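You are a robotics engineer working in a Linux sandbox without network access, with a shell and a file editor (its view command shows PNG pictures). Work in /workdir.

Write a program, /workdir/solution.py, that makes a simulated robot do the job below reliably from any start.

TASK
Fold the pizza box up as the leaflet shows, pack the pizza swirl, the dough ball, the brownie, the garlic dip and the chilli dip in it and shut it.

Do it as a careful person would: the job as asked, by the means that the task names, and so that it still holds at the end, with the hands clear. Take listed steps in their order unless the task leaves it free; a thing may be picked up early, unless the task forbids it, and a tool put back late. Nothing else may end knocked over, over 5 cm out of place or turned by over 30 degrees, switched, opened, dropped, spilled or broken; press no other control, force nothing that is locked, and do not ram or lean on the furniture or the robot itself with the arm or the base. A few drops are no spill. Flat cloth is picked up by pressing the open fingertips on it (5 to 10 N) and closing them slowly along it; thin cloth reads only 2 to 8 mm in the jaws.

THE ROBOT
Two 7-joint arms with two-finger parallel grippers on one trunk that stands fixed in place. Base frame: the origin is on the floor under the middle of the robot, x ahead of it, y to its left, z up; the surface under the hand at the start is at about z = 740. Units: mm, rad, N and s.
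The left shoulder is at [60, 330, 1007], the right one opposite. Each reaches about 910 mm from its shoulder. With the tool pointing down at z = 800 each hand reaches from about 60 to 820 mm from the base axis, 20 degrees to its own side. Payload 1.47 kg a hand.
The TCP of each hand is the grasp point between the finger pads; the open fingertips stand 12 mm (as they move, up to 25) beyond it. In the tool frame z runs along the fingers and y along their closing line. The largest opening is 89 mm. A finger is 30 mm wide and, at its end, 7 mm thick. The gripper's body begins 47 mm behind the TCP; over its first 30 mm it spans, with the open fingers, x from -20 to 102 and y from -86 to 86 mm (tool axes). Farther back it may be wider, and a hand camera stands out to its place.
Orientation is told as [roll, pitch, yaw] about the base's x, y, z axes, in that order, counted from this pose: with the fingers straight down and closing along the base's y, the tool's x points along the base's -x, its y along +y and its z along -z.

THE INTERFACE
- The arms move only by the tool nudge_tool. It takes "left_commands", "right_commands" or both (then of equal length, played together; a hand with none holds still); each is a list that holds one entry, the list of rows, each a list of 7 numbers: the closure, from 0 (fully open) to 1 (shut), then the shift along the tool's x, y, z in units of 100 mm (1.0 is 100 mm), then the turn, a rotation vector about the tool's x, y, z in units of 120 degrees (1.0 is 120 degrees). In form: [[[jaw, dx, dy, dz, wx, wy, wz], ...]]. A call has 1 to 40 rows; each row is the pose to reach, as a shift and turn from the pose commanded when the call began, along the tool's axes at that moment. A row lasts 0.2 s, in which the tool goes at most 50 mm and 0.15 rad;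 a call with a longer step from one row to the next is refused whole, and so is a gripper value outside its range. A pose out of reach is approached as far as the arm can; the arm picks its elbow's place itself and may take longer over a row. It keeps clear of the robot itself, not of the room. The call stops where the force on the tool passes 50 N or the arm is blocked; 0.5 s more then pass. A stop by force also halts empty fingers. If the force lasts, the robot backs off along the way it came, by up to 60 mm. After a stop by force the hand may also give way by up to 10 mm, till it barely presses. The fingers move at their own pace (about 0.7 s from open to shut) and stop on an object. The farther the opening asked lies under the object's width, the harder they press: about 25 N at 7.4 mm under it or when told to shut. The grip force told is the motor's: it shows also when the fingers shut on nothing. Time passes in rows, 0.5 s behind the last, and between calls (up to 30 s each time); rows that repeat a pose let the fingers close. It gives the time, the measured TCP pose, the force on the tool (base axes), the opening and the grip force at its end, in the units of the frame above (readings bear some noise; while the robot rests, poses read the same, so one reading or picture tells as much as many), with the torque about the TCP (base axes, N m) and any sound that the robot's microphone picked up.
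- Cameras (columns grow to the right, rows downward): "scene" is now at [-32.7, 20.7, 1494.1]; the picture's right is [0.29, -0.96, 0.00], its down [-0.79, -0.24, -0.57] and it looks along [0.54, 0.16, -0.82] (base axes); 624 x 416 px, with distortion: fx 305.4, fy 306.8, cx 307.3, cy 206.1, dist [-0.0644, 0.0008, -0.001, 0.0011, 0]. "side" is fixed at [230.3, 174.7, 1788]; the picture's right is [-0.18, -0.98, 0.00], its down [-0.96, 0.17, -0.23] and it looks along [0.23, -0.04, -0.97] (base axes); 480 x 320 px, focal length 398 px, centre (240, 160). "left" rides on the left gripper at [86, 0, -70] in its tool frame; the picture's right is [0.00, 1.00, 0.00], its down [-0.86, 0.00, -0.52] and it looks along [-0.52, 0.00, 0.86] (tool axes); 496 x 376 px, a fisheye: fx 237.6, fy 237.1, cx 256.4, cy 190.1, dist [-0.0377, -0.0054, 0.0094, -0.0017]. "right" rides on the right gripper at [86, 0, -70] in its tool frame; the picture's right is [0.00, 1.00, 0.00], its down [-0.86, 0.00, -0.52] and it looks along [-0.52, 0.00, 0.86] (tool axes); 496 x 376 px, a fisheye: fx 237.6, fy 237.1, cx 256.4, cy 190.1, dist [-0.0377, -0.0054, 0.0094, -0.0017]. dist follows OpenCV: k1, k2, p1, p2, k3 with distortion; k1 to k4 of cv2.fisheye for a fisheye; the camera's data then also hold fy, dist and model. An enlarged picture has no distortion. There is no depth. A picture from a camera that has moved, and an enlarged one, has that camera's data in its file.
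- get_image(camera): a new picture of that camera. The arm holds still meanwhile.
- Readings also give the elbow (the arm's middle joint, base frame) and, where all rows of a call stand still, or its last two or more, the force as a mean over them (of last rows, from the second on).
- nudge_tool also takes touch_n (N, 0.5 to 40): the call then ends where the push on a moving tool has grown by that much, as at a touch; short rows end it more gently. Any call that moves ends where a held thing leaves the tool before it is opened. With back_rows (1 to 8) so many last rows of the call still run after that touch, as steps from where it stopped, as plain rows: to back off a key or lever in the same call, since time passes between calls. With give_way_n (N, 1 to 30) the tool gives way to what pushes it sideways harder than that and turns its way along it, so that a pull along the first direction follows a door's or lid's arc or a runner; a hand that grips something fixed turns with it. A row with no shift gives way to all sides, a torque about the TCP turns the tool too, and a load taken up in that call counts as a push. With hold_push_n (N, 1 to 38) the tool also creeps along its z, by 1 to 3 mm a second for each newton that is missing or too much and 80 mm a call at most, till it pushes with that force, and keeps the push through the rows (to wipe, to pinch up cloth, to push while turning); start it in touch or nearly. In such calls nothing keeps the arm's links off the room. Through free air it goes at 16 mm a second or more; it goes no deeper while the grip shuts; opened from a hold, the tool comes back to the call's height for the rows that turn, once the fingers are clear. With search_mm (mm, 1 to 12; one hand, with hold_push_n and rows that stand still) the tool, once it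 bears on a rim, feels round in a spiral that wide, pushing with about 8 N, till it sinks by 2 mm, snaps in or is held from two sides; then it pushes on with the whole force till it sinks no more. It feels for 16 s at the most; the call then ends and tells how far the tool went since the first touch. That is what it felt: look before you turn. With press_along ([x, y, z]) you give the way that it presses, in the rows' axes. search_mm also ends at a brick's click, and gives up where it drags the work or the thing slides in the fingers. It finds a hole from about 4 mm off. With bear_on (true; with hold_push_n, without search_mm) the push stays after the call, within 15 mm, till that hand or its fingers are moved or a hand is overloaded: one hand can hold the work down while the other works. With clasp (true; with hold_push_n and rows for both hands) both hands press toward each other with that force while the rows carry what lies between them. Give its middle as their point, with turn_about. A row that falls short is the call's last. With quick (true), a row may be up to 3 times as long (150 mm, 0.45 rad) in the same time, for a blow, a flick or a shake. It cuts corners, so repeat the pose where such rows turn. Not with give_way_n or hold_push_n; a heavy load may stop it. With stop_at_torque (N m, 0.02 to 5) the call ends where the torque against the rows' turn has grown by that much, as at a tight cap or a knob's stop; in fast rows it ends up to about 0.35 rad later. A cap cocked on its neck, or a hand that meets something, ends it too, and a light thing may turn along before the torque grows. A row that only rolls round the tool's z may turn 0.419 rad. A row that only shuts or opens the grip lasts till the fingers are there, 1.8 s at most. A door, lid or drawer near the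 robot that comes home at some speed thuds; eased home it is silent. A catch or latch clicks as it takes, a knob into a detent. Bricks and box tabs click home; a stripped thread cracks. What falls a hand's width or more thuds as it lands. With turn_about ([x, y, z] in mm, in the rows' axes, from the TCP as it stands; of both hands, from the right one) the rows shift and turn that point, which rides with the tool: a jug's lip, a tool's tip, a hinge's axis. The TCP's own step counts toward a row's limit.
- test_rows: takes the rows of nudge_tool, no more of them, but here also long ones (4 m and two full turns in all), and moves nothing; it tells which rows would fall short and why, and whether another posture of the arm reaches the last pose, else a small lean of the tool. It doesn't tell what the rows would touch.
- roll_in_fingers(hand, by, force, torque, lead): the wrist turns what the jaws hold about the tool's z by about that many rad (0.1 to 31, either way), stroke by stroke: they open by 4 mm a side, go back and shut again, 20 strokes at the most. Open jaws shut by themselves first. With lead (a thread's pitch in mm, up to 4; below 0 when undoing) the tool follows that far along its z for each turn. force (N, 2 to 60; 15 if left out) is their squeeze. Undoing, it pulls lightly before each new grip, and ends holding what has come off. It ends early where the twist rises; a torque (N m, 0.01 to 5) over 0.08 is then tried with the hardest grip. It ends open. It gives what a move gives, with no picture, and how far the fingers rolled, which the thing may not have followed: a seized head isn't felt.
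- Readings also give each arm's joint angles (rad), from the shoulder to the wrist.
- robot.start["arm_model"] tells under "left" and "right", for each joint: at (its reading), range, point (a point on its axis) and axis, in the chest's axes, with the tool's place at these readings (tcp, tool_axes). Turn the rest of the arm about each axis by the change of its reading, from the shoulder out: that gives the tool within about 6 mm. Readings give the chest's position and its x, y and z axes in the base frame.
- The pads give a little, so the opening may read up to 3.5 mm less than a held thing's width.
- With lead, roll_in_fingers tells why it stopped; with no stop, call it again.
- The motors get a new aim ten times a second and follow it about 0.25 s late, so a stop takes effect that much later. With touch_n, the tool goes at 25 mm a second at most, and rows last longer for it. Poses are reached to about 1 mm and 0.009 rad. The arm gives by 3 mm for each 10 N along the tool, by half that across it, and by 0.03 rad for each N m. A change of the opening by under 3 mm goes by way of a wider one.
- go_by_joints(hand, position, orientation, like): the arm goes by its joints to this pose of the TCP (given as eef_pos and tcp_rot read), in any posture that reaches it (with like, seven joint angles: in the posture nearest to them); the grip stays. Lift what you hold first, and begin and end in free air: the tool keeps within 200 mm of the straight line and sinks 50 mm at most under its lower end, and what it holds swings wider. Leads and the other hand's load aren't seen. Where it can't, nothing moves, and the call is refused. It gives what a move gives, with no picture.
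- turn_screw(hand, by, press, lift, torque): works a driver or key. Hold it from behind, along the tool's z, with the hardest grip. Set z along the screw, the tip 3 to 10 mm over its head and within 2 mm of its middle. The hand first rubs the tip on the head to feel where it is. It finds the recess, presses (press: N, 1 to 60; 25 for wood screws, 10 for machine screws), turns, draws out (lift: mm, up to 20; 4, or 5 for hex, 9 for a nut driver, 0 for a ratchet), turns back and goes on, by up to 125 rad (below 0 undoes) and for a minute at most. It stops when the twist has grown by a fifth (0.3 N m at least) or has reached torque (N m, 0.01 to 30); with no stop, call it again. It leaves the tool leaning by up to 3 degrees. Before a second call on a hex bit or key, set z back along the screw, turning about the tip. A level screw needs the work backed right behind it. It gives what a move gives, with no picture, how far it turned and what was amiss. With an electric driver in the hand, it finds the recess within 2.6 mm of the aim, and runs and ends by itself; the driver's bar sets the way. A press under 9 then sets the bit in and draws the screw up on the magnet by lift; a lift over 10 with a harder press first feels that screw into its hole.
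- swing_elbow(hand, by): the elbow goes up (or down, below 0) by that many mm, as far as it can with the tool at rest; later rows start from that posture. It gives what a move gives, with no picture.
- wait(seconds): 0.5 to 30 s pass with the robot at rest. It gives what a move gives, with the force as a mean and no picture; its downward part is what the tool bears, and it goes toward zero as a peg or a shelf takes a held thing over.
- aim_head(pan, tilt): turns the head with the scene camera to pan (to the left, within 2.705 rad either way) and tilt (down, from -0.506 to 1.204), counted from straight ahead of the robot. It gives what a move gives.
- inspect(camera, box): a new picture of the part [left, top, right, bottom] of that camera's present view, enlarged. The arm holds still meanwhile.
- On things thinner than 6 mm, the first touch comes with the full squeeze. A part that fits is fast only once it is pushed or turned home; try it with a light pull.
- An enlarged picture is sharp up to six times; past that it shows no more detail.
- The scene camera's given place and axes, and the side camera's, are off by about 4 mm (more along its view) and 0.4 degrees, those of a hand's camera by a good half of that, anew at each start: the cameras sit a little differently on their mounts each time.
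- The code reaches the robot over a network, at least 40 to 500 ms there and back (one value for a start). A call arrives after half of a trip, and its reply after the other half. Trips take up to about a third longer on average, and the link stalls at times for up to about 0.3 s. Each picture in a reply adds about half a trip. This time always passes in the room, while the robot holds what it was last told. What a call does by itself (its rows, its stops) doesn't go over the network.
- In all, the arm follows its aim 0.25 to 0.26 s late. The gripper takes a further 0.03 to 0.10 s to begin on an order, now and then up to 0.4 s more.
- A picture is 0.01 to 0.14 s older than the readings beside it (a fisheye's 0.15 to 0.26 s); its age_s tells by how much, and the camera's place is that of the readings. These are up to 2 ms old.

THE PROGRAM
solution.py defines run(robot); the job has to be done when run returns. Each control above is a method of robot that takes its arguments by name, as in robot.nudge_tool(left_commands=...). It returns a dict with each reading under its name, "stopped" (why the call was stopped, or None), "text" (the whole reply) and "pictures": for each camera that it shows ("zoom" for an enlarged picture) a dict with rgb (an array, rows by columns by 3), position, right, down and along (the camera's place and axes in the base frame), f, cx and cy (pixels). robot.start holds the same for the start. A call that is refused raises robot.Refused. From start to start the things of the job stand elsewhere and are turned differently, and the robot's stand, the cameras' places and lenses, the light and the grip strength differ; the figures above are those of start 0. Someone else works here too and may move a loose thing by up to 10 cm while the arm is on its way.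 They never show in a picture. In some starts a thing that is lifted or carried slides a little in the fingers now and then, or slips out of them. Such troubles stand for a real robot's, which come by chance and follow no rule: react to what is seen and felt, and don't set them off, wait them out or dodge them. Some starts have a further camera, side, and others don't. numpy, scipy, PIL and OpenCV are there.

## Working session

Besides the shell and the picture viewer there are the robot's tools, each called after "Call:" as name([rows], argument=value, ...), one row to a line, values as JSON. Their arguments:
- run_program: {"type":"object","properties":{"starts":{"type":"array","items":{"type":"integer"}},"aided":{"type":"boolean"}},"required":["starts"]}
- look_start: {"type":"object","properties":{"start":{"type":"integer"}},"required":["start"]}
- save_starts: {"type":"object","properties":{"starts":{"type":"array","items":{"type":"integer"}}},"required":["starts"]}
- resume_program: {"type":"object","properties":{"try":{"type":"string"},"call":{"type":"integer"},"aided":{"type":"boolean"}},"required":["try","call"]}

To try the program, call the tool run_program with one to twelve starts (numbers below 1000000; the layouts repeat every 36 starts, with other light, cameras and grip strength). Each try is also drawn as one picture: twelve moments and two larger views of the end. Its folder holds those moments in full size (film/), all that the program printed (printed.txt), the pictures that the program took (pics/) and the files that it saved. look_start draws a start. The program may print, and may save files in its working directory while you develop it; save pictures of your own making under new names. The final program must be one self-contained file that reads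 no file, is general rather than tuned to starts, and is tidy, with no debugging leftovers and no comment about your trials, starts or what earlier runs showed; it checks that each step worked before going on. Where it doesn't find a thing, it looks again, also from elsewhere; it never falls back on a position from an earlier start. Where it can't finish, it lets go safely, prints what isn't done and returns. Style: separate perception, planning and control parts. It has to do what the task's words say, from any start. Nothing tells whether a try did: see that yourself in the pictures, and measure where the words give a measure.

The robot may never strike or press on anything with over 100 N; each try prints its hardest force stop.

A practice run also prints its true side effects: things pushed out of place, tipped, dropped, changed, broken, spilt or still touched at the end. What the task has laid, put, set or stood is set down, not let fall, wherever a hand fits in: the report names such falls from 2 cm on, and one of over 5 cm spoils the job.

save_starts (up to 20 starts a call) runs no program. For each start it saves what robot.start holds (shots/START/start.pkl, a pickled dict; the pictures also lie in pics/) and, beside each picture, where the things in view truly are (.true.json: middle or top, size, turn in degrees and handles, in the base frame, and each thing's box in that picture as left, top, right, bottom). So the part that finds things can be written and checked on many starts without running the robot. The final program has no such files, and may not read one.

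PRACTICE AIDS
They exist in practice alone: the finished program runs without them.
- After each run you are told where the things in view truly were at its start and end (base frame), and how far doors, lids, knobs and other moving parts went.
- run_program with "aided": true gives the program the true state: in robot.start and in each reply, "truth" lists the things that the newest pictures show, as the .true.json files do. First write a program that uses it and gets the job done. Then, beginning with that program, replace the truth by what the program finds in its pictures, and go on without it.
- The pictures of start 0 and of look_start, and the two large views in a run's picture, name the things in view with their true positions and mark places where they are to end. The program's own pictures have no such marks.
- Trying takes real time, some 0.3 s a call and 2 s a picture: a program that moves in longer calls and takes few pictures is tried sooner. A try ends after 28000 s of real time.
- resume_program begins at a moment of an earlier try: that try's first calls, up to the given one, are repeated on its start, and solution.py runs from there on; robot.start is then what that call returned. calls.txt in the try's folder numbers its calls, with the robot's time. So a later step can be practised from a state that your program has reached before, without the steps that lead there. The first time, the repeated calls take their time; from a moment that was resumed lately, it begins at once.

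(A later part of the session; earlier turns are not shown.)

```bash
cd /workdir && ls && ls dev && wc -l src/* && cat src/p3_ctl.py
```

```text
dev
geo.py
lay0.png
lay1.png
leaf.png
out.txt
pics
rect.png
runs
sheet_scene0.png
sheet_scene1.png
sheet_side0.png
sheet_side1.png
shots
solution.py
src
start0
summ.py
v.png
build.py
e1.py
e10.py
e11.py
e12.py
e2.py
e3.py
e4.py
e5.py
e6.py
e7.py
e8.py
e9.py
ed.py
elb.py
fitk.py
fitk2.py
grect.py
ik.py
layouts.py
lib0.py
lib1.py
lib2.py
lib3.py
lib4.py
log.py
old_solution_046.py
ov.py
rect.py
rect2.py
rect3.py
rooms.pkl
sheet.py
src_051
src_062
src_067
src_072
sv.py
t1.py
t2.py
t3.py
t4.py
t5.py
t6.py
t7.py
t8.py
t9.py
w1.py
w2.py
w3.py
w4.py
w5.py
w6.py
wrap.py
x1.py
x2.py
x3.py
  236 src/p0_model.py
  425 src/p1_see.py
  395 src/p2_plan.py
  338 src/p3_ctl.py
  449 src/p4_job.py
 1843 total


# =============================================================================================
# Control
# =============================================================================================

class Hands:
    """Moves the arms through poses given in the box frame, and does the moves that go by feel."""

    def __init__(self, robot, arms, eyes):
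        self.robot, self.arms, self.eyes = robot, arms, eyes
        self.reading = robot.start
        self.aim = {hand: (*tool_pose(self.reading, hand), self.opening(hand)) for hand in HANDS}
        self.pressing, self.carrying, self.clicks, self.misses = {}, False, 0, 0

    # ---- Readings ----

    def opening(self, hand):
        return float(np.clip(self.reading[f"{hand}_width"], 0, FULL_OPENING))

    def force(self, hand, mean=False):
        force = (mean and self.reading.get(f"{hand}_mean force")) or self.reading[f"{hand}_contact_force"]
        return vec(*force) @ self.eyes.frame.axes

    def free(self):
        return [hand for hand in HANDS if hand not in self.pressing]

    def give(self, hand):
        axes = self.eyes.frame.axes
        return axes.T @ self.arms[hand].give(self.reading[f"{hand}_joint angles"]) @ axes

    def as_pose(self, hand, tool, pad):
        joints, arm, frame = self.reading[f"{hand}_joint angles"], self.arms[hand], self.eyes.frame
        axes, points, _ = arm.chain(joints)
        away = points[5] - arm.shoulder
        twist = -joints[6] * np.sign(axes[6] @ tool[1][:, 2])
        return tool_to_pose(frame, *tool, pad, np.degrees(np.arctan2(away[1], away[0]) + twist) - 180 - frame.yaw)

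    def aimed(self, hand, pad=0.0):
        return self.as_pose(hand, self.aim[hand], pad)

    def measured(self, hand, pad=0.0):
        return self.as_pose(hand, (*tool_pose(self.reading, hand), self.opening(hand)), pad)

    # ---- Plain moves ----

    def rows(self, paths, step):
        """Cuts the hands' paths, played together, into rows of (tcp, rotation, opening)."""
        frame = self.eyes.frame
        last = {hand: self.aimed(hand, path[0][7]) for hand, path in paths.items()}
        rows = []
        for i in range(max(map(len, paths.values()))):
            goal = {hand: path[min(i, len(path) - 1)] for hand, path in paths.items()}
            changes = [goal[hand] - last[hand] for hand in paths]
            count = int(np.ceil(max(max(np.linalg.norm(d[:3]) / step, abs(d[6]) / max(step, 8),
                                        (abs(d[3]) + np.hypot(*d[4:6])) / 7.5, 0.1) for d in changes)))
            rows += [{hand: pose_to_tool(frame, last[hand] + (goal[hand] - last[hand]) * k / count) for hand in paths}
                     for k in range(1, count + 1)]
            last = goal
        return rows

    def send(self, rows, **options):
        commands = {}
        for hand in rows[0]:
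            tcp, rot, _ = self.aim[hand]
            commands[f"{hand}_commands"] = [[
                [float(np.clip(1 - opening / FULL_OPENING, 0, 1)), *((p - tcp) @ rot / 100).tolist(),
                 *(Rotation.from_matrix(rot.T @ r).as_rotvec() / np.radians(120)).tolist()]
                for p, r, opening in (row[hand] for row in rows)]]
        self.reading = self.eyes.reading = self.robot.nudge_tool(**commands, **options)
        self.clicks += sum(text.count("click") for text in self.reading["text"].split("\n") if text.startswith("heard"))
        self.aim.update(rows[-1])
        stopped = self.reading["stopped"]
        if stopped and ("left the tool" in stopped or "as much as was asked" in stopped):
            for hand in self.pressing.keys() - rows[0].keys():
                load = self.pressing[hand]
                self.take_aim(hand, loaded=True)
                self.press(hand, 0.6 * load)
                self.press(hand, load)
        return stopped

    def take_aim(self, hand, loaded=False):
        """Sets the hand's aim from its reading, where the robot has changed it or the two have drifted apart."""
        tcp, rot = tool_pose(self.reading, hand)
        if loaded:
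            tcp = tcp - self.eyes.frame.axes @ self.give(hand) @ self.force(hand)
        self.aim[hand] = (tcp, rot, self.aim[hand][2])

    def move(self, step=40.0, rest=0, touch=None, **paths):
        """Plays paths (left=[poses], right=[poses]) at `step` mm a row, then `rest` still rows.

        With `touch` (N) the move ends where the hand meets something; the result tells whether it did.
        """
        rows = self.rows(paths, step)
        rows += rows[-1:] * rest
        while rows:
            count = next((i for i, row in enumerate(rows) if i == 40 or any(
                np.trace(self.aim[h][1].T @ row[h][1]) < -0.7 for h in paths)), len(rows))
            stopped = self.send(rows[:count], **({"touch_n": touch} if touch else {}))
            if stopped:
                row = re.search(r"row (\d+)", stopped)
                count = min(int(row.group(1)), count) if row else count
                self.aim.update(rows[count - 1])
                touched = "as much as was asked" in stopped
                for hand in paths:
                    self.take_aim(hand, loaded=touched)
                if touched:
                    return True
                if "left the tool" not in stopped:
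                    raise Trouble(stopped)
                if self.carrying:
                    self.carrying = False
                    raise Trouble("it has slipped out of the fingers")
                if count < len(rows):
                    self.move(step=step, **{h: [self.as_pose(h, rows[count - 1][h], 0)] for h in paths})
            else:
                self.check_arrival(paths)
            rows = rows[count:]
        return False

    def check_arrival(self, hands):
        for hand in hands:
            tcp, rot = tool_pose(self.reading, hand)
            miss, load = np.linalg.norm(tcp - self.aim[hand][0]), np.linalg.norm(self.force(hand))
            short = re.search(f"{hand} hand out of reach.*", self.reading["text"])
            if short and miss > 4 + load:
                self.misses += 1
                self.take_aim(hand)
                raise OutOfReach(short.group(0))
            if load < 1.6 and (miss > 1.5 or Rotation.from_matrix(rot.T @ self.aim[hand][1]).magnitude() > 0.015):
                self.take_aim(hand)

    def wait(self, seconds):
        self.reading = self.eyes.reading = self.robot.wait(seconds=seconds)

    def mind_elbows(self):
        """Swings up the elbow of a free arm that has drifted sideways, and takes the left one in from the wall."""
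        for hand in self.free():
            if not -110 < self.elbow_offset(hand) < 70:
                self.reading = self.eyes.reading = self.robot.swing_elbow(hand=hand, by=200)
                self.take_aim(hand)
        room, arm = self.eyes.room, self.arms["left"]
        while (room and room.wall - self.reading["left_elbow"][1] < 260 and self.elbow_offset("left") > -50
               and self.measured("left")[2] > 65):
            before, (tcp, rot, _) = self.reading["left_elbow"][1], self.aim["left"]
            with suppress(self.robot.Refused):
                self.reading = self.eyes.reading = self.robot.go_by_joints(
                    hand="left", position=tcp.tolist(), orientation=Rotation.from_matrix(rot @ TOOL_DOWN).as_euler("xyz").tolist(),
                    like=arm.with_elbow_shifted(self.reading["left_joint angles"], -40).tolist())
                self.take_aim("left")
            if self.reading["left_elbow"][1] > before - 8:
                break

    def elbow_offset(self, hand):
        """How far the elbow stands to the left of the upright plane through shoulder and wrist."""
        arm = self.arms[hand]
        points = arm.chain(self.reading[f"{hand}_joint angles"])[1] - arm.shoulder
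        return points[3] @ unit(np.cross(Z, points[5]))

    def travel(self, height=90.0, **goals):
        """Goes up to a safe height, across, and down to the goals."""
        paths = {}
        for hand, goal in goals.items():
            start = self.aimed(hand, goal[7])
            paths[hand] = [changed(start, height=max(start[2], height)), changed(goal, height=max(goal[2], height)), goal]
        self.move(**paths)
        if goals.get("left", Z)[2] > 65:
            self.mind_elbows()

    # ---- Moves by feel ----

    def push(self, hand, path, direction, force, rest, **options):
        """Plays a path while the tool creeps along `direction` so as to keep pushing with `force`."""
        rows = self.rows({hand: path}, 20)
        along = self.eyes.frame.axes @ direction @ self.aim[hand][1]
        stopped = self.send(rows + rows[-1:] * rest, hold_push_n=float(force), press_along=along.tolist(), **options)
        self.take_aim(hand, loaded=not stopped)
        if stopped and "left the tool" not in stopped:
            raise Trouble(stopped)

    def touch_down(self, hand, spot):
        self.move(**{hand: [changed(spot, shift=8 * Z)]})
        self.pressing[hand] = 3 * Z
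        if not self.move(step=2, touch=3, **{hand: [changed(spot, shift=-7 * Z)]}):
            raise Trouble("the fingertips found nothing to press on")

    def bear(self, hand, load):
        """Makes the fingertips bear `load`: the aim goes as far past what they touch as the arm yields."""
        missing = load * min(1, MOST_YIELD / np.linalg.norm(self.give(hand) @ load)) - self.force(hand, mean=True)
        if np.linalg.norm(missing) > 2.5:
            self.move(step=5, rest=3, **{hand: [changed(self.aimed(hand), shift=-self.give(hand) @ missing)]})

    def press(self, hand, load):
        self.pressing[hand] = load
        self.bear(hand, load)

    def hold_down(self, hand, spot, load):
        if hand not in self.pressing:
            self.touch_down(hand, spot)
            self.press(hand, 0.6 * load)
        self.press(hand, load)
        self.press(hand, load)

    def let_go(self, *hands):
        """Takes the push off along the way that the arm has yielded, so that the card stays put."""
        spots = {hand: changed(self.aimed(hand), self.measured(hand)[:3]) for hand in hands if hand in self.pressing}
        self.pressing = {hand: load for hand, load in self.pressing.items() if hand not in hands}
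        if spots:
            self.move(step=6, **{hand: [spot, changed(spot, shift=9 * Z)] for hand, spot in spots.items()})

    def back_out(self, hand):
        """Draws a hand out of whatever it was doing: back along its fingers, then up."""
        now = self.measured(hand)
        if now[2] < 95:
            loose = changed(now, opening=now[6] + 12 * (2 < now[6] < 70))
            back = changed(loose, body_of(loose, -30 * Z))
            with suppress(OutOfReach):
                self.move(step=10, **{hand: [loose, back, changed(back, height=max(back[2], 110))]})

    def drag(self, goal, force=13):
        """Slides the flat card to `goal` under the fingertips."""
        frame, paths = self.eyes.frame, {}
        self.move(**{hand: [changed(spot, shift=20 * Z)] for hand, spot in DRAG_SPOTS.items()})
        for hand, spot in DRAG_SPOTS.items():
            self.touch_down(hand, spot)
        for hand, spot in DRAG_SPOTS.items():
            path = slide_path(spot, frame, goal, 5 + 0.05 * frame.gap(goal))
            push = self.give(hand) @ (force * Z)
            pull = self.give(hand) @ (0.3 * force * unit(path[-1][:3] - spot[:3]))
            paths[hand] = [changed(spot, shift=-push)] * 2 + [changed(p, shift=pull - push) for p in path]
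        self.move(step=8, rest=1, **paths)
        self.let_go(*HANDS)
        self.move(**{hand: [changed(self.aimed(hand), height=100)] for hand in HANDS})

    def tug(self, goal, force):
        """The right hand makes for a point, pulling with `force` at the most. Tells whether it got there."""
        gaps = [np.inf, np.inf]
        while True:
            way = goal - self.measured("right")[:3]
            gaps.append(np.linalg.norm(way))
            print('       tug', self.measured('right')[:3].round(), self.force('right').round(), round(self.opening('right')))
            if gaps[-1] < 22 or gaps[-1] > gaps[-3] - 6:
                return gaps[-1] < 22
            self.push("right", [self.aimed("right")], unit(way), force, int(np.clip(gaps[-1] / force, 2, 8)))

    def draw_cloth(self, start, end):
        """The right hand pinches up a cloth, draws it along and lets go of it. Where it is caught, it is pulled upward."""
        self.travel(right=changed(start, height=60))
        self.move(step=4, touch=7, right=[changed(start, height=-2)])
        print('     down', self.measured('right'), self.force('right'))
        try:
            self.move(step=8, rest=3, right=[changed(self.measured("right"), opening=0)])
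            self.move(step=10, right=[changed(start, height=26, opening=0)])
            for height in (190, 240):
                if self.tug(end[:3] + 26 * Z, 8):
                    break
                foot = changed(start, shift=40 * unit(start - end)[:3] + 70 * Z, opening=0)
                self.move(step=15, right=[foot])
                self.tug(changed(foot, height=height)[:3], 15)
            else:
                raise Trouble("the cloth is caught on the card")
            self.move(step=10, right=[changed(end, height=18, opening=0)])
        finally:
            self.move(step=10, right=[changed(self.aimed("right"), opening=60)])
        self.move(step=15, right=[changed(end, height=110, opening=60)])
        self.eyes.view('scene'); print('     cloth', {k:[round(x) for x in v['centre']] for k,v in self.robot.T.items() if 'cloth' in k or 'towel' in k})

    def pull(self, goal):
        """Slides the box to `goal` by its front wall."""
        self.move(step=15, left=[changed(PULL_GRIP, opening=36)])
        self.move(step=8, rest=2, left=[PULL_GRIP])
        path = slide_path(PULL_GRIP, self.eyes.frame, goal)
        self.move(step=8, rest=1, left=path)
        self.move(step=15, left=[changed(path[-1], opening=36), changed(path[-1], height=100, opening=36)])

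    def lift_edge(self, crease, angles, force, overhangs):
        """Lifts a panel off the table by friction: a pad presses on its cut edge and follows its arc.

        Gives the last angle at which the edge was on the pad, or None if no edge was met.
        """
        hand, out, length = crease.hand, crease.out, crease.length
        start = crease.beside(6, -1.5, 15) if overhangs else crease.beside(6, 0.7, 6)
        self.travel(**{hand: changed(start, shift=2 * out + 9 * Z)})
        self.move(step=3, rest=2, **{hand: [changed(start, shift=-self.give(hand) @ (3 * Z))]})
        for _ in range(0 if overhangs else 2):
            self.bear(hand, 3 * Z)
        creep = unit(np.minimum(-self.give(hand) @ out, vec(np.inf, np.inf, 0)))
        self.push(hand, [self.aimed(hand, start[7])], creep, -creep @ (force * out + 0.45 * force * Z), 11)
        flat = self.measured(hand, start[7])[:3]
        short = (flat - crease.hinge) @ out - length
        if short > 6:
            raise Trouble(f"the pad does not get to the {crease.name}'s edge")
        if short < -8 or self.force(hand) @ out < 0.4 * force:
            return None

        def arc(goal):
            """The pad's place and the panel's angle now, and the way from there to the angle `goal`."""
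            point = self.measured(hand, start[7])[:3]
            arm = point - flat + length * out
            now = np.degrees(np.arctan2(arm[2], arm @ out))
            return now, [(s, point + length * (crease.along(now + (goal - now) * s) - crease.along(now)))
                         for s in (0.25, 0.5, 0.75, 1)]

        for before, angle in zip((0, *angles), angles):
            now, way = arc(angle)
            load = force * crease.along(angle) - min(250, 14 * angle) / length * crease.along(angle + 90)
            self.take_aim(hand)
            spring = self.give(hand) @ (self.force(hand) - load)
            self.push(hand, [changed(start, p + spring * s) for s, p in way], -crease.along((angle + now) / 2), force, 2)
            if self.force(hand) @ crease.along(angle) < 0.3 * force:
                return before
        spring = self.give(hand) @ self.force(hand)
        path = [changed(start, p - (1 - s) * spring) for s, p in arc(angles[-1] - 22)[1]]
        self.move(**{hand: path + [changed(path[-1], shift=15 * out)]})
        return angles[-1]

    def bend_over(self, crease, angle):
        """Gets a pad under a lifted panel, bends it to `angle` and keeps it there. Gives its resistance."""
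        hand, end = crease.hand, crease.behind(angle)
        self.move(step=8, **{hand: [crease.beside(9, 5)]})
        self.move(step=8, rest=2, **{hand: [crease.beside(-4, 5)] + crease.sweep(30, angle)})
        for _ in range(round(crease.seconds / 1.7)):
            miss = (end - self.measured(hand, end[7]))[:3] * (np.linalg.norm(self.force(hand)) < 18)
            miss *= 0.8 * min(1, 6 / max(np.linalg.norm(miss), 0.1))
            self.move(rest=5, **{hand: [changed(self.aimed(hand, end[7]), shift=miss)]})
        resistance = self.force(hand, mean=True) @ crease.along(angle - 90)
        clear = crease.hinge + 35 * crease.out
        self.move(step=15, **{hand: crease.sweep(angle, 70) + [crease.pad_at(clear + 45 * Z), crease.pad_at(clear + 90 * Z, 12)]})
        return resistance

    def set_down(self):
        """Lowers what the left hand carries till it stands, lets go of it and rises."""
        self.move(step=3, touch=2, left=[changed(self.aimed("left"), height=1)])
        self.carrying = False
        down = self.measured("left")
        print('     down', down[:3].round(1), self.force('left').round(1))
        self.move(step=3, rest=2, left=[changed(down, shift=0.5 * Z, opening=down[6] + 8)])
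        self.move(step=15, left=[changed(self.aimed("left"), height=CARRY_HEIGHT)])
```

```bash
cd /workdir && cat src/p4_job.py
```

```text
# =============================================================================================
# The job
# =============================================================================================

Step = namedtuple("Step", "words needs action")

ATTEMPTS = 5


class Job:
    """The steps in the leaflet's order, each checked before the next begins."""

    def __init__(self, robot):
        self.robot = robot
        self.arms = {hand: ArmModel(robot.start, hand) for hand in HANDS}
        self.eyes = Eyes(robot, self.arms)
        self.hands = Hands(robot, self.arms, self.eyes)
        self.attempt, self.holding, self.lifted, self.locked = 0, None, set(), False
        self.parked, self.sightings, self.packed = [], {}, []

    def steps(self):
        def folding(crease, *needs):
            return Step(f"fold up the {crease.name}", crease_needs(crease, *needs), partial(self.fold, crease))

        return [
            Step("find the blank", None, self.survey),
            Step("get the cloth off the blank", None, self.park_cloths),
            Step("put the cloth back", crease_needs(FAR_SIDE, PANELS, 60, 150), self.return_cloths),
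            folding(FAR_SIDE, PANELS, 60, 150),
            folding(NEAR_SIDE, PANELS, 50),
            *(Step(f"fold in the {name}", ear_needs(name), partial(self.fold_ear, name)) for name in EARS),
            Step("fold up the front wall", front_needs(), self.raise_front),
            Step("lock the front wall over the ears", None, self.lock_front),
            Step("get the lid's edge off the table", crease_needs(FLAP, TRAY, 42), self.lift_flap),
            Step("fold up the back wall", crease_needs(BACK_WALL, TRAY, 42), self.fold_back),
            folding(FAR_WING, TRAY, 58),
            folding(FLAP, TRAY, 42),
            folding(NEAR_WING, TRAY, 45),
            *(Step(f"pack the {name}", packing_needs(), partial(self.pack, name)) for name in FOODS),
            Step("shut the lid", packing_needs(), self.shut)]

    def perform(self, step, later):
        """Does a step. After a setback it backs out, looks, and begins the step again."""
        self.hands.misses = 0
        for self.attempt in range(ATTEMPTS):
            try:
                if self.attempt:
                    self.back_out()
                    if self.eyes.room:
                        self.look()
                if step.needs:
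                    self.make_room([s.needs for s in (step, *later) if s.needs])
                self.hands.mind_elbows()
                return step.action()
            except Trouble as trouble:
                if self.attempt == ATTEMPTS - 1:
                    raise
                print(f"Trying again to {step.words}: {trouble}")

    def back_out(self):
        """Sets down what is carried and takes both hands off the work."""
        hands = self.hands
        for hand in HANDS:
            hands.take_aim(hand, loaded=True)
        if hands.carrying:
            hands.set_down()
        hands.mind_elbows()
        for hand in hands.free():
            hands.back_out(hand)
        self.release()

    # ---- Looking ----

    def in_box_frame(self, p):
        """A pose that is given in base axes."""
        frame = self.eyes.frame
        return pose(frame.from_base(p[:3] + TABLE_Z * Z), p[3] - frame.yaw, vec(*p[4:6], 0) @ frame.axes, p[6])

    def survey(self):
        """Finds the blank, then views it with each hand from two opposite sides to calibrate the cameras."""
        eyes = self.eyes
        views = eyes.find_blank()
        for pan in (0.3, -0.3, 0.9):
            if views is None:
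                self.robot.aim_head(pan=pan, tilt=0.95)
                views = eyes.find_blank()
        if views is None:
            raise Trouble("no flat pizza box is in sight")
        x, y = np.clip(eyes.frame.x - 30, 380, 520), np.clip(eyes.frame.y, 50, 220)
        for yaw in (-90, -180, -270):
            self.hands.move(rest=1, **{hand: [self.in_box_frame(pose((x, y + dy, 210), yaw, opening=FULL_OPENING))]
                                       for hand, dy in (("left", 190), ("right", -230))})
            views += [eyes.view(camera) for camera in (HANDS + ("scene",))]
        if not eyes.calibrate(views + eyes.box_views(())):
            raise Trouble("the pictures of the blank do not agree")

    def look(self):
        """Measures where the box is; if that fails, looks again with the hands raised."""
        hands = self.hands
        views = self.eyes.locate(hands.free(), held=bool(hands.pressing))
        if views is None:
            hands.move(rest=1, **{hand: [changed(hands.aimed(hand), height=190)] for hand in hands.free()})
            views = self.eyes.locate()
        if views is None:
            raise Trouble("the box is not where it can be seen")
        return views

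    def hover(self, **spots):
        """Brings hands over the free box, and makes sure that it is still there."""
        self.hands.travel(**{hand: changed(spot, height=max(spot[2], 90)) for hand, spot in spots.items()})
        self.hands.mind_elbows()
        before = self.eyes.frame
        self.look()
        if self.eyes.frame.gap(before) > 25:
            raise Trouble("the box has moved")

    def check_angle(self, name, least, lowest=0):
        seen = self.eyes.angle_range(self.look(), name, lowest)
        print('   angle', name, seen)
        if seen[0] < least:
            raise Trouble(f"the {name} does not stay up")

    # ---- Placing and holding the box ----

    def make_room(self, needs):
        """Slides the box if its place does not suit the first of these needs."""
        eyes, hands = self.eyes, self.hands

        def spare(frame):
            return leeway(eyes.room, self.arms, needs[0], frame.origin[None], frame.yaw, hands.misses)[0]

        if spare(eyes.frame) > -7:
            return
        goal = choose_place(eyes.room, self.arms, needs, eyes.frame, hands.misses)
        print('   place', round(spare(eyes.frame)), vec(goal.x, goal.y, goal.yaw), round(spare(goal)))
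        if spare(eyes.frame) > spare(goal) - 6:
            return
        self.release()
        for tolerance in (14, 18, 30):
            if self.locked:
                hands.travel(right=CLEAR_OF_LID)
                self.hover(left=changed(PULL_GRIP, opening=36))
                hands.pull(goal)
            else:
                self.hover(**DRAG_SPOTS)
                hands.drag(goal)
            eyes.frame = goal
            self.look()
            if eyes.frame.gap(goal) < tolerance and (tolerance > 20 or spare(eyes.frame) > min(0, spare(goal)) - 5):
                return
        raise Trouble("the box does not slide")

    def park_cloths(self):
        """Holds the blank and draws off it what cloth lies on its lid."""
        pulls = cloth_pulls(self.eyes.room, self.eyes.frame)
        print('   cloths', [[p[:2] for p in q] for q in pulls])
        for start, end, back in pulls[len(self.parked):]:
            self.hold(LID_BY_LEFT, Y)
            self.hands.draw_cloth(self.in_box_frame(start), self.in_box_frame(end))
            self.parked.append((end, back))
        self.release()

    def return_cloths(self):
        """Draws the cloths back to where they lay, now that the blank has been slid away from there."""
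        if not self.parked:
            return
        while self.parked:
            self.hands.draw_cloth(*map(self.in_box_frame, self.parked.pop()))
        self.survey()
        self.park_cloths()
        if self.parked:
            raise Trouble("a cloth still lay on the lid")

    def hold(self, hold, toward=0 * Z, aside=None):
        """Has a hand press the card down, and lean on it `toward` the other hand so that it will not slide."""
        hands = self.hands
        if self.holding is not hold:
            self.release()
            hands.travel(**{OTHER[hold.hand]: hold.aside if aside is None else aside})
            way = lid_arc(range(55, 4, -10)) if hold is LID_BY_LEFT else [changed(hold.spot, shift=25 * Z)]
            self.hover(**{hold.hand: way[0]})
            self.holding, self.eyes.lid_down = hold, hold is LID_BY_LEFT
            hands.move(step=10 if hold is LID_BY_LEFT else 30, **{hold.hand: way})
        hands.hold_down(hold.hand, hold.spot, hold.force * Z - 6 * toward)

    def release(self):
        hands, pressing = self.hands, list(self.hands.pressing)
        if self.eyes.lid_down:
            hands.travel(right=CLEAR_OF_LID)
        hands.let_go(*pressing)
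        if self.eyes.lid_down:
            hands.move(step=6, left=lid_arc(range(8, 57, 8)))
        elif pressing:
            hands.move(**{hand: [changed(hands.aimed(hand), height=95)] for hand in pressing})
        self.holding, self.eyes.lid_down = None, False

    # ---- Folding ----

    def lift(self, crease, angles=(8, 20, 34, 48)):
        """Holds the card and gets a panel's edge off the table, pressing harder after each slip."""
        eyes = self.eyes
        self.hold(crease.hold, crease.out)
        if crease.name in self.lifted:
            self.look()
            self.hands.travel(**{crease.hand: crease.beside(12, 25)})
            return
        self.hands.travel(**{crease.hand: crease.beside(8, 90, 6)})
        self.look()
        overhangs = eyes.room.inland(eyes.frame.to_base(crease.hinge + crease.length * crease.out)) < 0
        eyes.mark({crease.name: 20})
        reached = self.hands.lift_edge(crease, angles, 13 + min(self.attempt, 3), overhangs)
        if reached is None or reached >= angles[-2]:
            self.lifted.add(crease.name)
        if reached != angles[-1]:
            raise Trouble(f"the {crease.name}'s edge is not on the pad")

    def check_lifted(self, crease, name, least):
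        """Looks whether a fold has taken; if not, the panel counts as flat again."""
        self.lifted.discard(crease.name)
        self.check_angle(name, least)

    def fold(self, crease):
        self.lift(crease)
        resistance = self.hands.bend_over(crease, crease.over + min(3 * self.attempt, 6))
        self.eyes.mark({crease.name: 0.66 * crease.over - 10})
        print('   resistance', round(resistance, 1))
        self.check_lifted(crease, crease.name, crease.least)

    def fold_ear(self, name):
        hands, hand = self.hands, OTHER[EARS[name].hand]
        down, inward, out = ear_path(name)
        self.hold(EARS[name])
        hands.travel(85, **{hand: down[0]})
        hands.move(step=25, **{hand: down[1:]})
        hands.move(step=8, rest=2, **{hand: inward})
        hands.wait(5)
        print('   resistance', round(np.linalg.norm(hands.force(hand, mean=True)), 1))
        hands.move(step=15, **{hand: out})
        self.eyes.mark({name: 88})
        self.check_angle(name, -12, lowest=-50)

    def raise_front(self):
        hands = self.hands
        self.lift(INNER_WALL, (8, 20, 34, 46, 57))
        under, up, away = front_raise_path()
        hands.move(step=8, left=under)
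        self.eyes.mark({"front wall": 42, "wall top": 10, "inner wall": 14})
        hands.move(step=8, rest=2, left=up)
        hands.move(step=12, left=away)
        self.check_lifted(INNER_WALL, "front wall", 20)

    def lock_front(self):
        """The left hand rolls the inner wall over and keeps it there; the right presses the tabs into their slots."""
        hands = self.hands
        catch, roll = front_roll_path()
        self.hold(TRAY_BY_RIGHT, 0.5 * Y)
        hands.travel(75, left=catch[0])
        hands.move(step=8, rest=1, left=catch[1:])
        hands.move(step=4, left=roll)
        for _ in range(4):
            hands.move(step=3, rest=6, left=FRONT_SQUEEZING)
            if hands.opening("left") < 12:
                break
        else:
            raise Trouble("the inner wall does not go down")
        hands.move(step=4, left=[ROUND_FRONT_WALL])
        self.release()
        hands.travel(right=changed(ON_FRONT_WALL, shift=12 * Z))
        hands.hold_down("right", ON_FRONT_WALL, 34 * Z)
        for drop in (6, 11, 16):
            print('   seat', drop, hands.measured('right')[:3].round(1), hands.force('right').round(1), hands.force('left').round(1), hands.opening('left'), hands.clicks)
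            if hands.clicks < 2:
                hands.move(step=2, rest=3, left=[changed(ROUND_FRONT_WALL, shift=-drop * Z)])
                hands.press("right", 34 * Z)
        hands.let_go("right")
        hands.move(right=[changed(ON_FRONT_WALL, height=75), changed(ON_FRONT_WALL, (-20, -60, 130))])
        hands.move(step=15, left=[changed(ROUND_FRONT_WALL, opening=40), changed(ROUND_FRONT_WALL, height=90, opening=40)])
        hands.move(left=[pose((0, 190, 130), -180, opening=60)])
        if hands.clicks < 2:
            raise Trouble("the tabs did not click into their slots")
        self.eyes.mark({"front wall": 90, "wall top": 86, "inner wall": 94, "far side": 89, "near side": 89,
                        "far front ear": 90, "near front ear": 90}, firm=True)
        self.check_angle("front wall", 76)
        self.locked = True

    def lift_flap(self):
        """Bends the flap up a little, so that a pad gets under the lid."""
        self.lift(FLAP)

    def fold_back(self):
        """Raises the back wall by the lid, and lays it back as far as it will go."""
        hands, eyes, crease = self.hands, self.eyes, BACK_WALL
        self.hold(crease.hold, aside=CLEAR_OF_LID)
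        hands.travel(right=FLAP.beside(12, 90))
        self.look()
        hands.move(step=25, right=[FLAP.beside(12, 25)])
        hands.move(step=8, right=[FLAP.beside(9, 5), FLAP.beside(-5, 5), FLAP.beside(-10, 12), crease.behind(12)])
        eyes.mark({"back wall": 22, "lid": 7})
        hands.move(step=16, rest=10, right=crease.sweep(16, crease.over))
        hands.move(step=20, right=crease.sweep(crease.over, 22) + [changed(crease.behind(22), shift=-45 * Y)])
        self.check_angle("back wall", 10)

    # ---- Packing ----

    def notice(self, views, around, radius):
        """Notes the foods that these pictures show near a base-frame point, and gives their names."""
        found = {name: find_food(views, self.eyes.tints, name, around, radius) for name in FOODS if name not in self.packed}
        self.sightings.update({name: sighting for name, sighting in found.items() if sighting})
        return [name for name in found if found[name]]

    def grasp_for(self, name):
        frame = self.eyes.frame
        obstacles = [(s.point, FOODS[n].length / 2) for n, s in self.sightings.items() if n != name]
        obstacles += [(point, 5) for point in frame.to_base(TRAY_WALLS)]
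        return choose_grasp(name, self.sightings[name], self.arms["left"].shoulder, obstacles, self.eyes.room.wall)

    def over_food(self, name, grasp, height):
        return self.in_box_frame(gripping((*self.sightings[name].point[:2], height), grasp.yaw, grasp.tilt, grasp.width + 20))

    def search_food(self, name):
        """Looks for a food from above, from one place after the other."""
        eyes = self.eyes
        for x, y in ((430, eyes.room.wall - 200), (600, eyes.room.wall - 200), (eyes.frame.x - 50, eyes.frame.y)):
            self.hands.travel(left=self.in_box_frame(pose((x, y, 190), -180, opening=FULL_OPENING)))
            self.hands.wait(0.5)
            if name in self.notice([eyes.view("left"), eyes.view("scene")], vec(x + 60, y + 60), 280):
                return
        raise Trouble(f"the {name} is not to be seen")

    def spot_food(self, name):
        """Brings the left hand over a food, till a picture from there shows it where it was expected."""
        for _ in range(4):
            if name not in self.sightings:
                self.search_food(name)
            self.hands.travel(left=self.over_food(name, self.grasp_for(name), 100))
            self.hands.wait(0.5)
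            view, expected = self.eyes.view("left"), self.sightings.pop(name).point
            self.notice([view], expected, 130)
            sighting = find_food([view], self.eyes.tints, name, expected, 30)
            if sighting:
                self.sightings[name] = sighting
                return view
        raise Trouble(f"the {name} is not where it was seen")

    def pick(self, name, view):
        """Feels for the ground beside a food and grips it just above that."""
        hands, grasp = self.hands, self.grasp_for(name)
        hands.travel(left=self.over_food(name, grasp, 48))
        hands.move(step=4, touch=2.5, left=[self.over_food(name, grasp, -2)])
        ground = hands.measured("left")[2] - 15 * sin(abs(grasp.tilt))
        print('   pick', name, self.sightings[name], grasp, round(ground, 1))
        sighting = find_food([view], self.eyes.tints, name, self.sightings[name].point, 10, ground)
        if ground > BOARD + 9 or sighting is None:
            raise Trouble(f"the fingers came down on the {name}")
        self.sightings[name] = sighting
        grip = self.over_food(name, grasp, hands.measured("left")[2] + 5)
        hands.move(left=[grip])
        hands.move(step=5, rest=4, left=[changed(grip, opening=grasp.width - 5.5)])
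        print('     grip', hands.opening('left'), hands.reading["left_finger_force"], hands.force('left').round(1))
        if hands.reading["left_finger_force"] < 3:
            raise Trouble(f"the {name} is not between the fingers")
        hands.carrying = True
        return grasp

    def lies_well(self, name):
        return fits_in_box(name, *self.eyes.frame.from_base(self.sightings[name].point)[:2], self.contents())

    def contents(self):
        return {name: self.eyes.frame.from_base(self.sightings[name].point)[:2] for name in self.packed}

    def pack(self, name):
        hands, eyes = self.hands, self.eyes
        self.release()
        view = self.spot_food(name)
        if not self.lies_well(name):
            grasp = self.pick(name, view)
            grip, contents = hands.aimed("left"), self.contents()
            hands.move(step=10, left=[changed(grip, shift=15 * Z)])
            hands.move(step=25, left=[changed(grip, height=CARRY_HEIGHT)])
            slot = gripping((*choose_slot(name, contents), CARRY_HEIGHT), -180, grasp.tilt, grip[6])
            hands.move(step=25, left=[slot])
            before = eyes.frame
            self.look()
            self.sightings.update({n: self.sightings[n]._replace(point=eyes.frame.to_base(before.from_base(self.sightings[n].point)))
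                                   for n in self.packed})
            hands.move(step=25, left=[slot])
            hands.move(step=12, left=[changed(slot, height=42)])
            hands.set_down()
            hands.travel(left=pose((-50, 0, 130), -180, opening=FULL_OPENING))
            self.look()
            del self.sightings[name]
            sighting = find_food([eyes.view("left")], eyes.tints, name, eyes.frame.origin, 95, CARD)
            print('     in box', sighting and (eyes.frame.from_base(sighting.point).round(), round(sighting.score, 2)))
            if sighting is None:
                raise Trouble(f"the {name} does not show in the box")
            self.sightings[name] = sighting
            if not self.lies_well(name):
                raise Trouble(f"the {name} lies in the lid's way")
        self.packed.append(name)

    # ---- Shutting ----

    def shut(self):
        """The right hand brings the lid over; the left steadies the box, tucks the flap in and presses the lid home."""
        hands, eyes = self.hands, self.eyes
        hands.travel(250 if "lid" in self.lifted else 90, left=pose((0, 135, 90), -180, (0, 45)))
        views = self.look()
        start = 66 if "lid" in self.lifted else max(eyes.angle_range(views, "back wall", highest=80)[0] - 4, 8)
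        hands.move(step=15, left=[BEFORE_FRONT_WALL, changed(BEFORE_FRONT_WALL, (0, 102.5, 38))])
        hands.travel(170, right=changed(under_lid(start), shift=-45 * Y + 10 * Z))
        self.lifted.add("lid")
        eyes.mark({"back wall": 50, "lid": 50})
        hands.move(step=15, right=[under_lid(a) for a in np.linspace(start, 90, 10)])
        hands.move(step=10, rest=1, right=LID_LOWERING)
        hands.move(step=15, left=[BEFORE_FRONT_WALL, pose((0, 150, 125), -180, (0, 50), 30)])
        hands.move(step=15, left=[changed(on_flap(25, 62, 23, 50), shift=(0, 12, 12))])
        hands.move(step=4, left=FLAP_TUCKING + LID_PRESSING[:2])
        hands.move(step=4, left=LID_PRESSING[2:])
        hands.move(step=3, touch=6, left=[on_lid_end(48, 52, 12)])
        height = hands.measured("left", pad=1)[2]
        print('   press', height, hands.force('left').round(1))
        hands.move(step=15, right=OFF_LID)
        hands.move(step=10, left=[on_lid_end(80, 52, 12), on_lid_end(110, 52, 12)])
        hands.move(left=[pose((0, 190, 150), -180, opening=FULL_OPENING)])
        if height > SHUT_HEIGHT + 4:
            raise Trouble("the lid does not go down")
        hands.wait(3)
        eyes.mark({"back wall": 88, "lid": 93, "flap": 87, "far wing": 95, "near wing": 95})
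        views = self.look()
        print('   shut', eyes.angle_range(views, "lid", highest=100), eyes.angle_range(views, "flap", highest=100))
        if eyes.angle_range(views, "lid", highest=100)[0] < 84:
            raise Trouble("the lid does not stay down")


def run(robot):
    job = Job(robot)
    steps = job.steps()
    for i, step in enumerate(steps):
        try:
            job.perform(step, steps[i + 1:])
        except (Trouble, robot.Refused) as trouble:
            print(f"Could not {step.words}: {trouble}")
            print("Not done: " + "; ".join(s.words for s in steps[i:]))
            with suppress(Trouble, robot.Refused):
                job.back_out()
            return
    print("The box is folded, packed and shut.")
```

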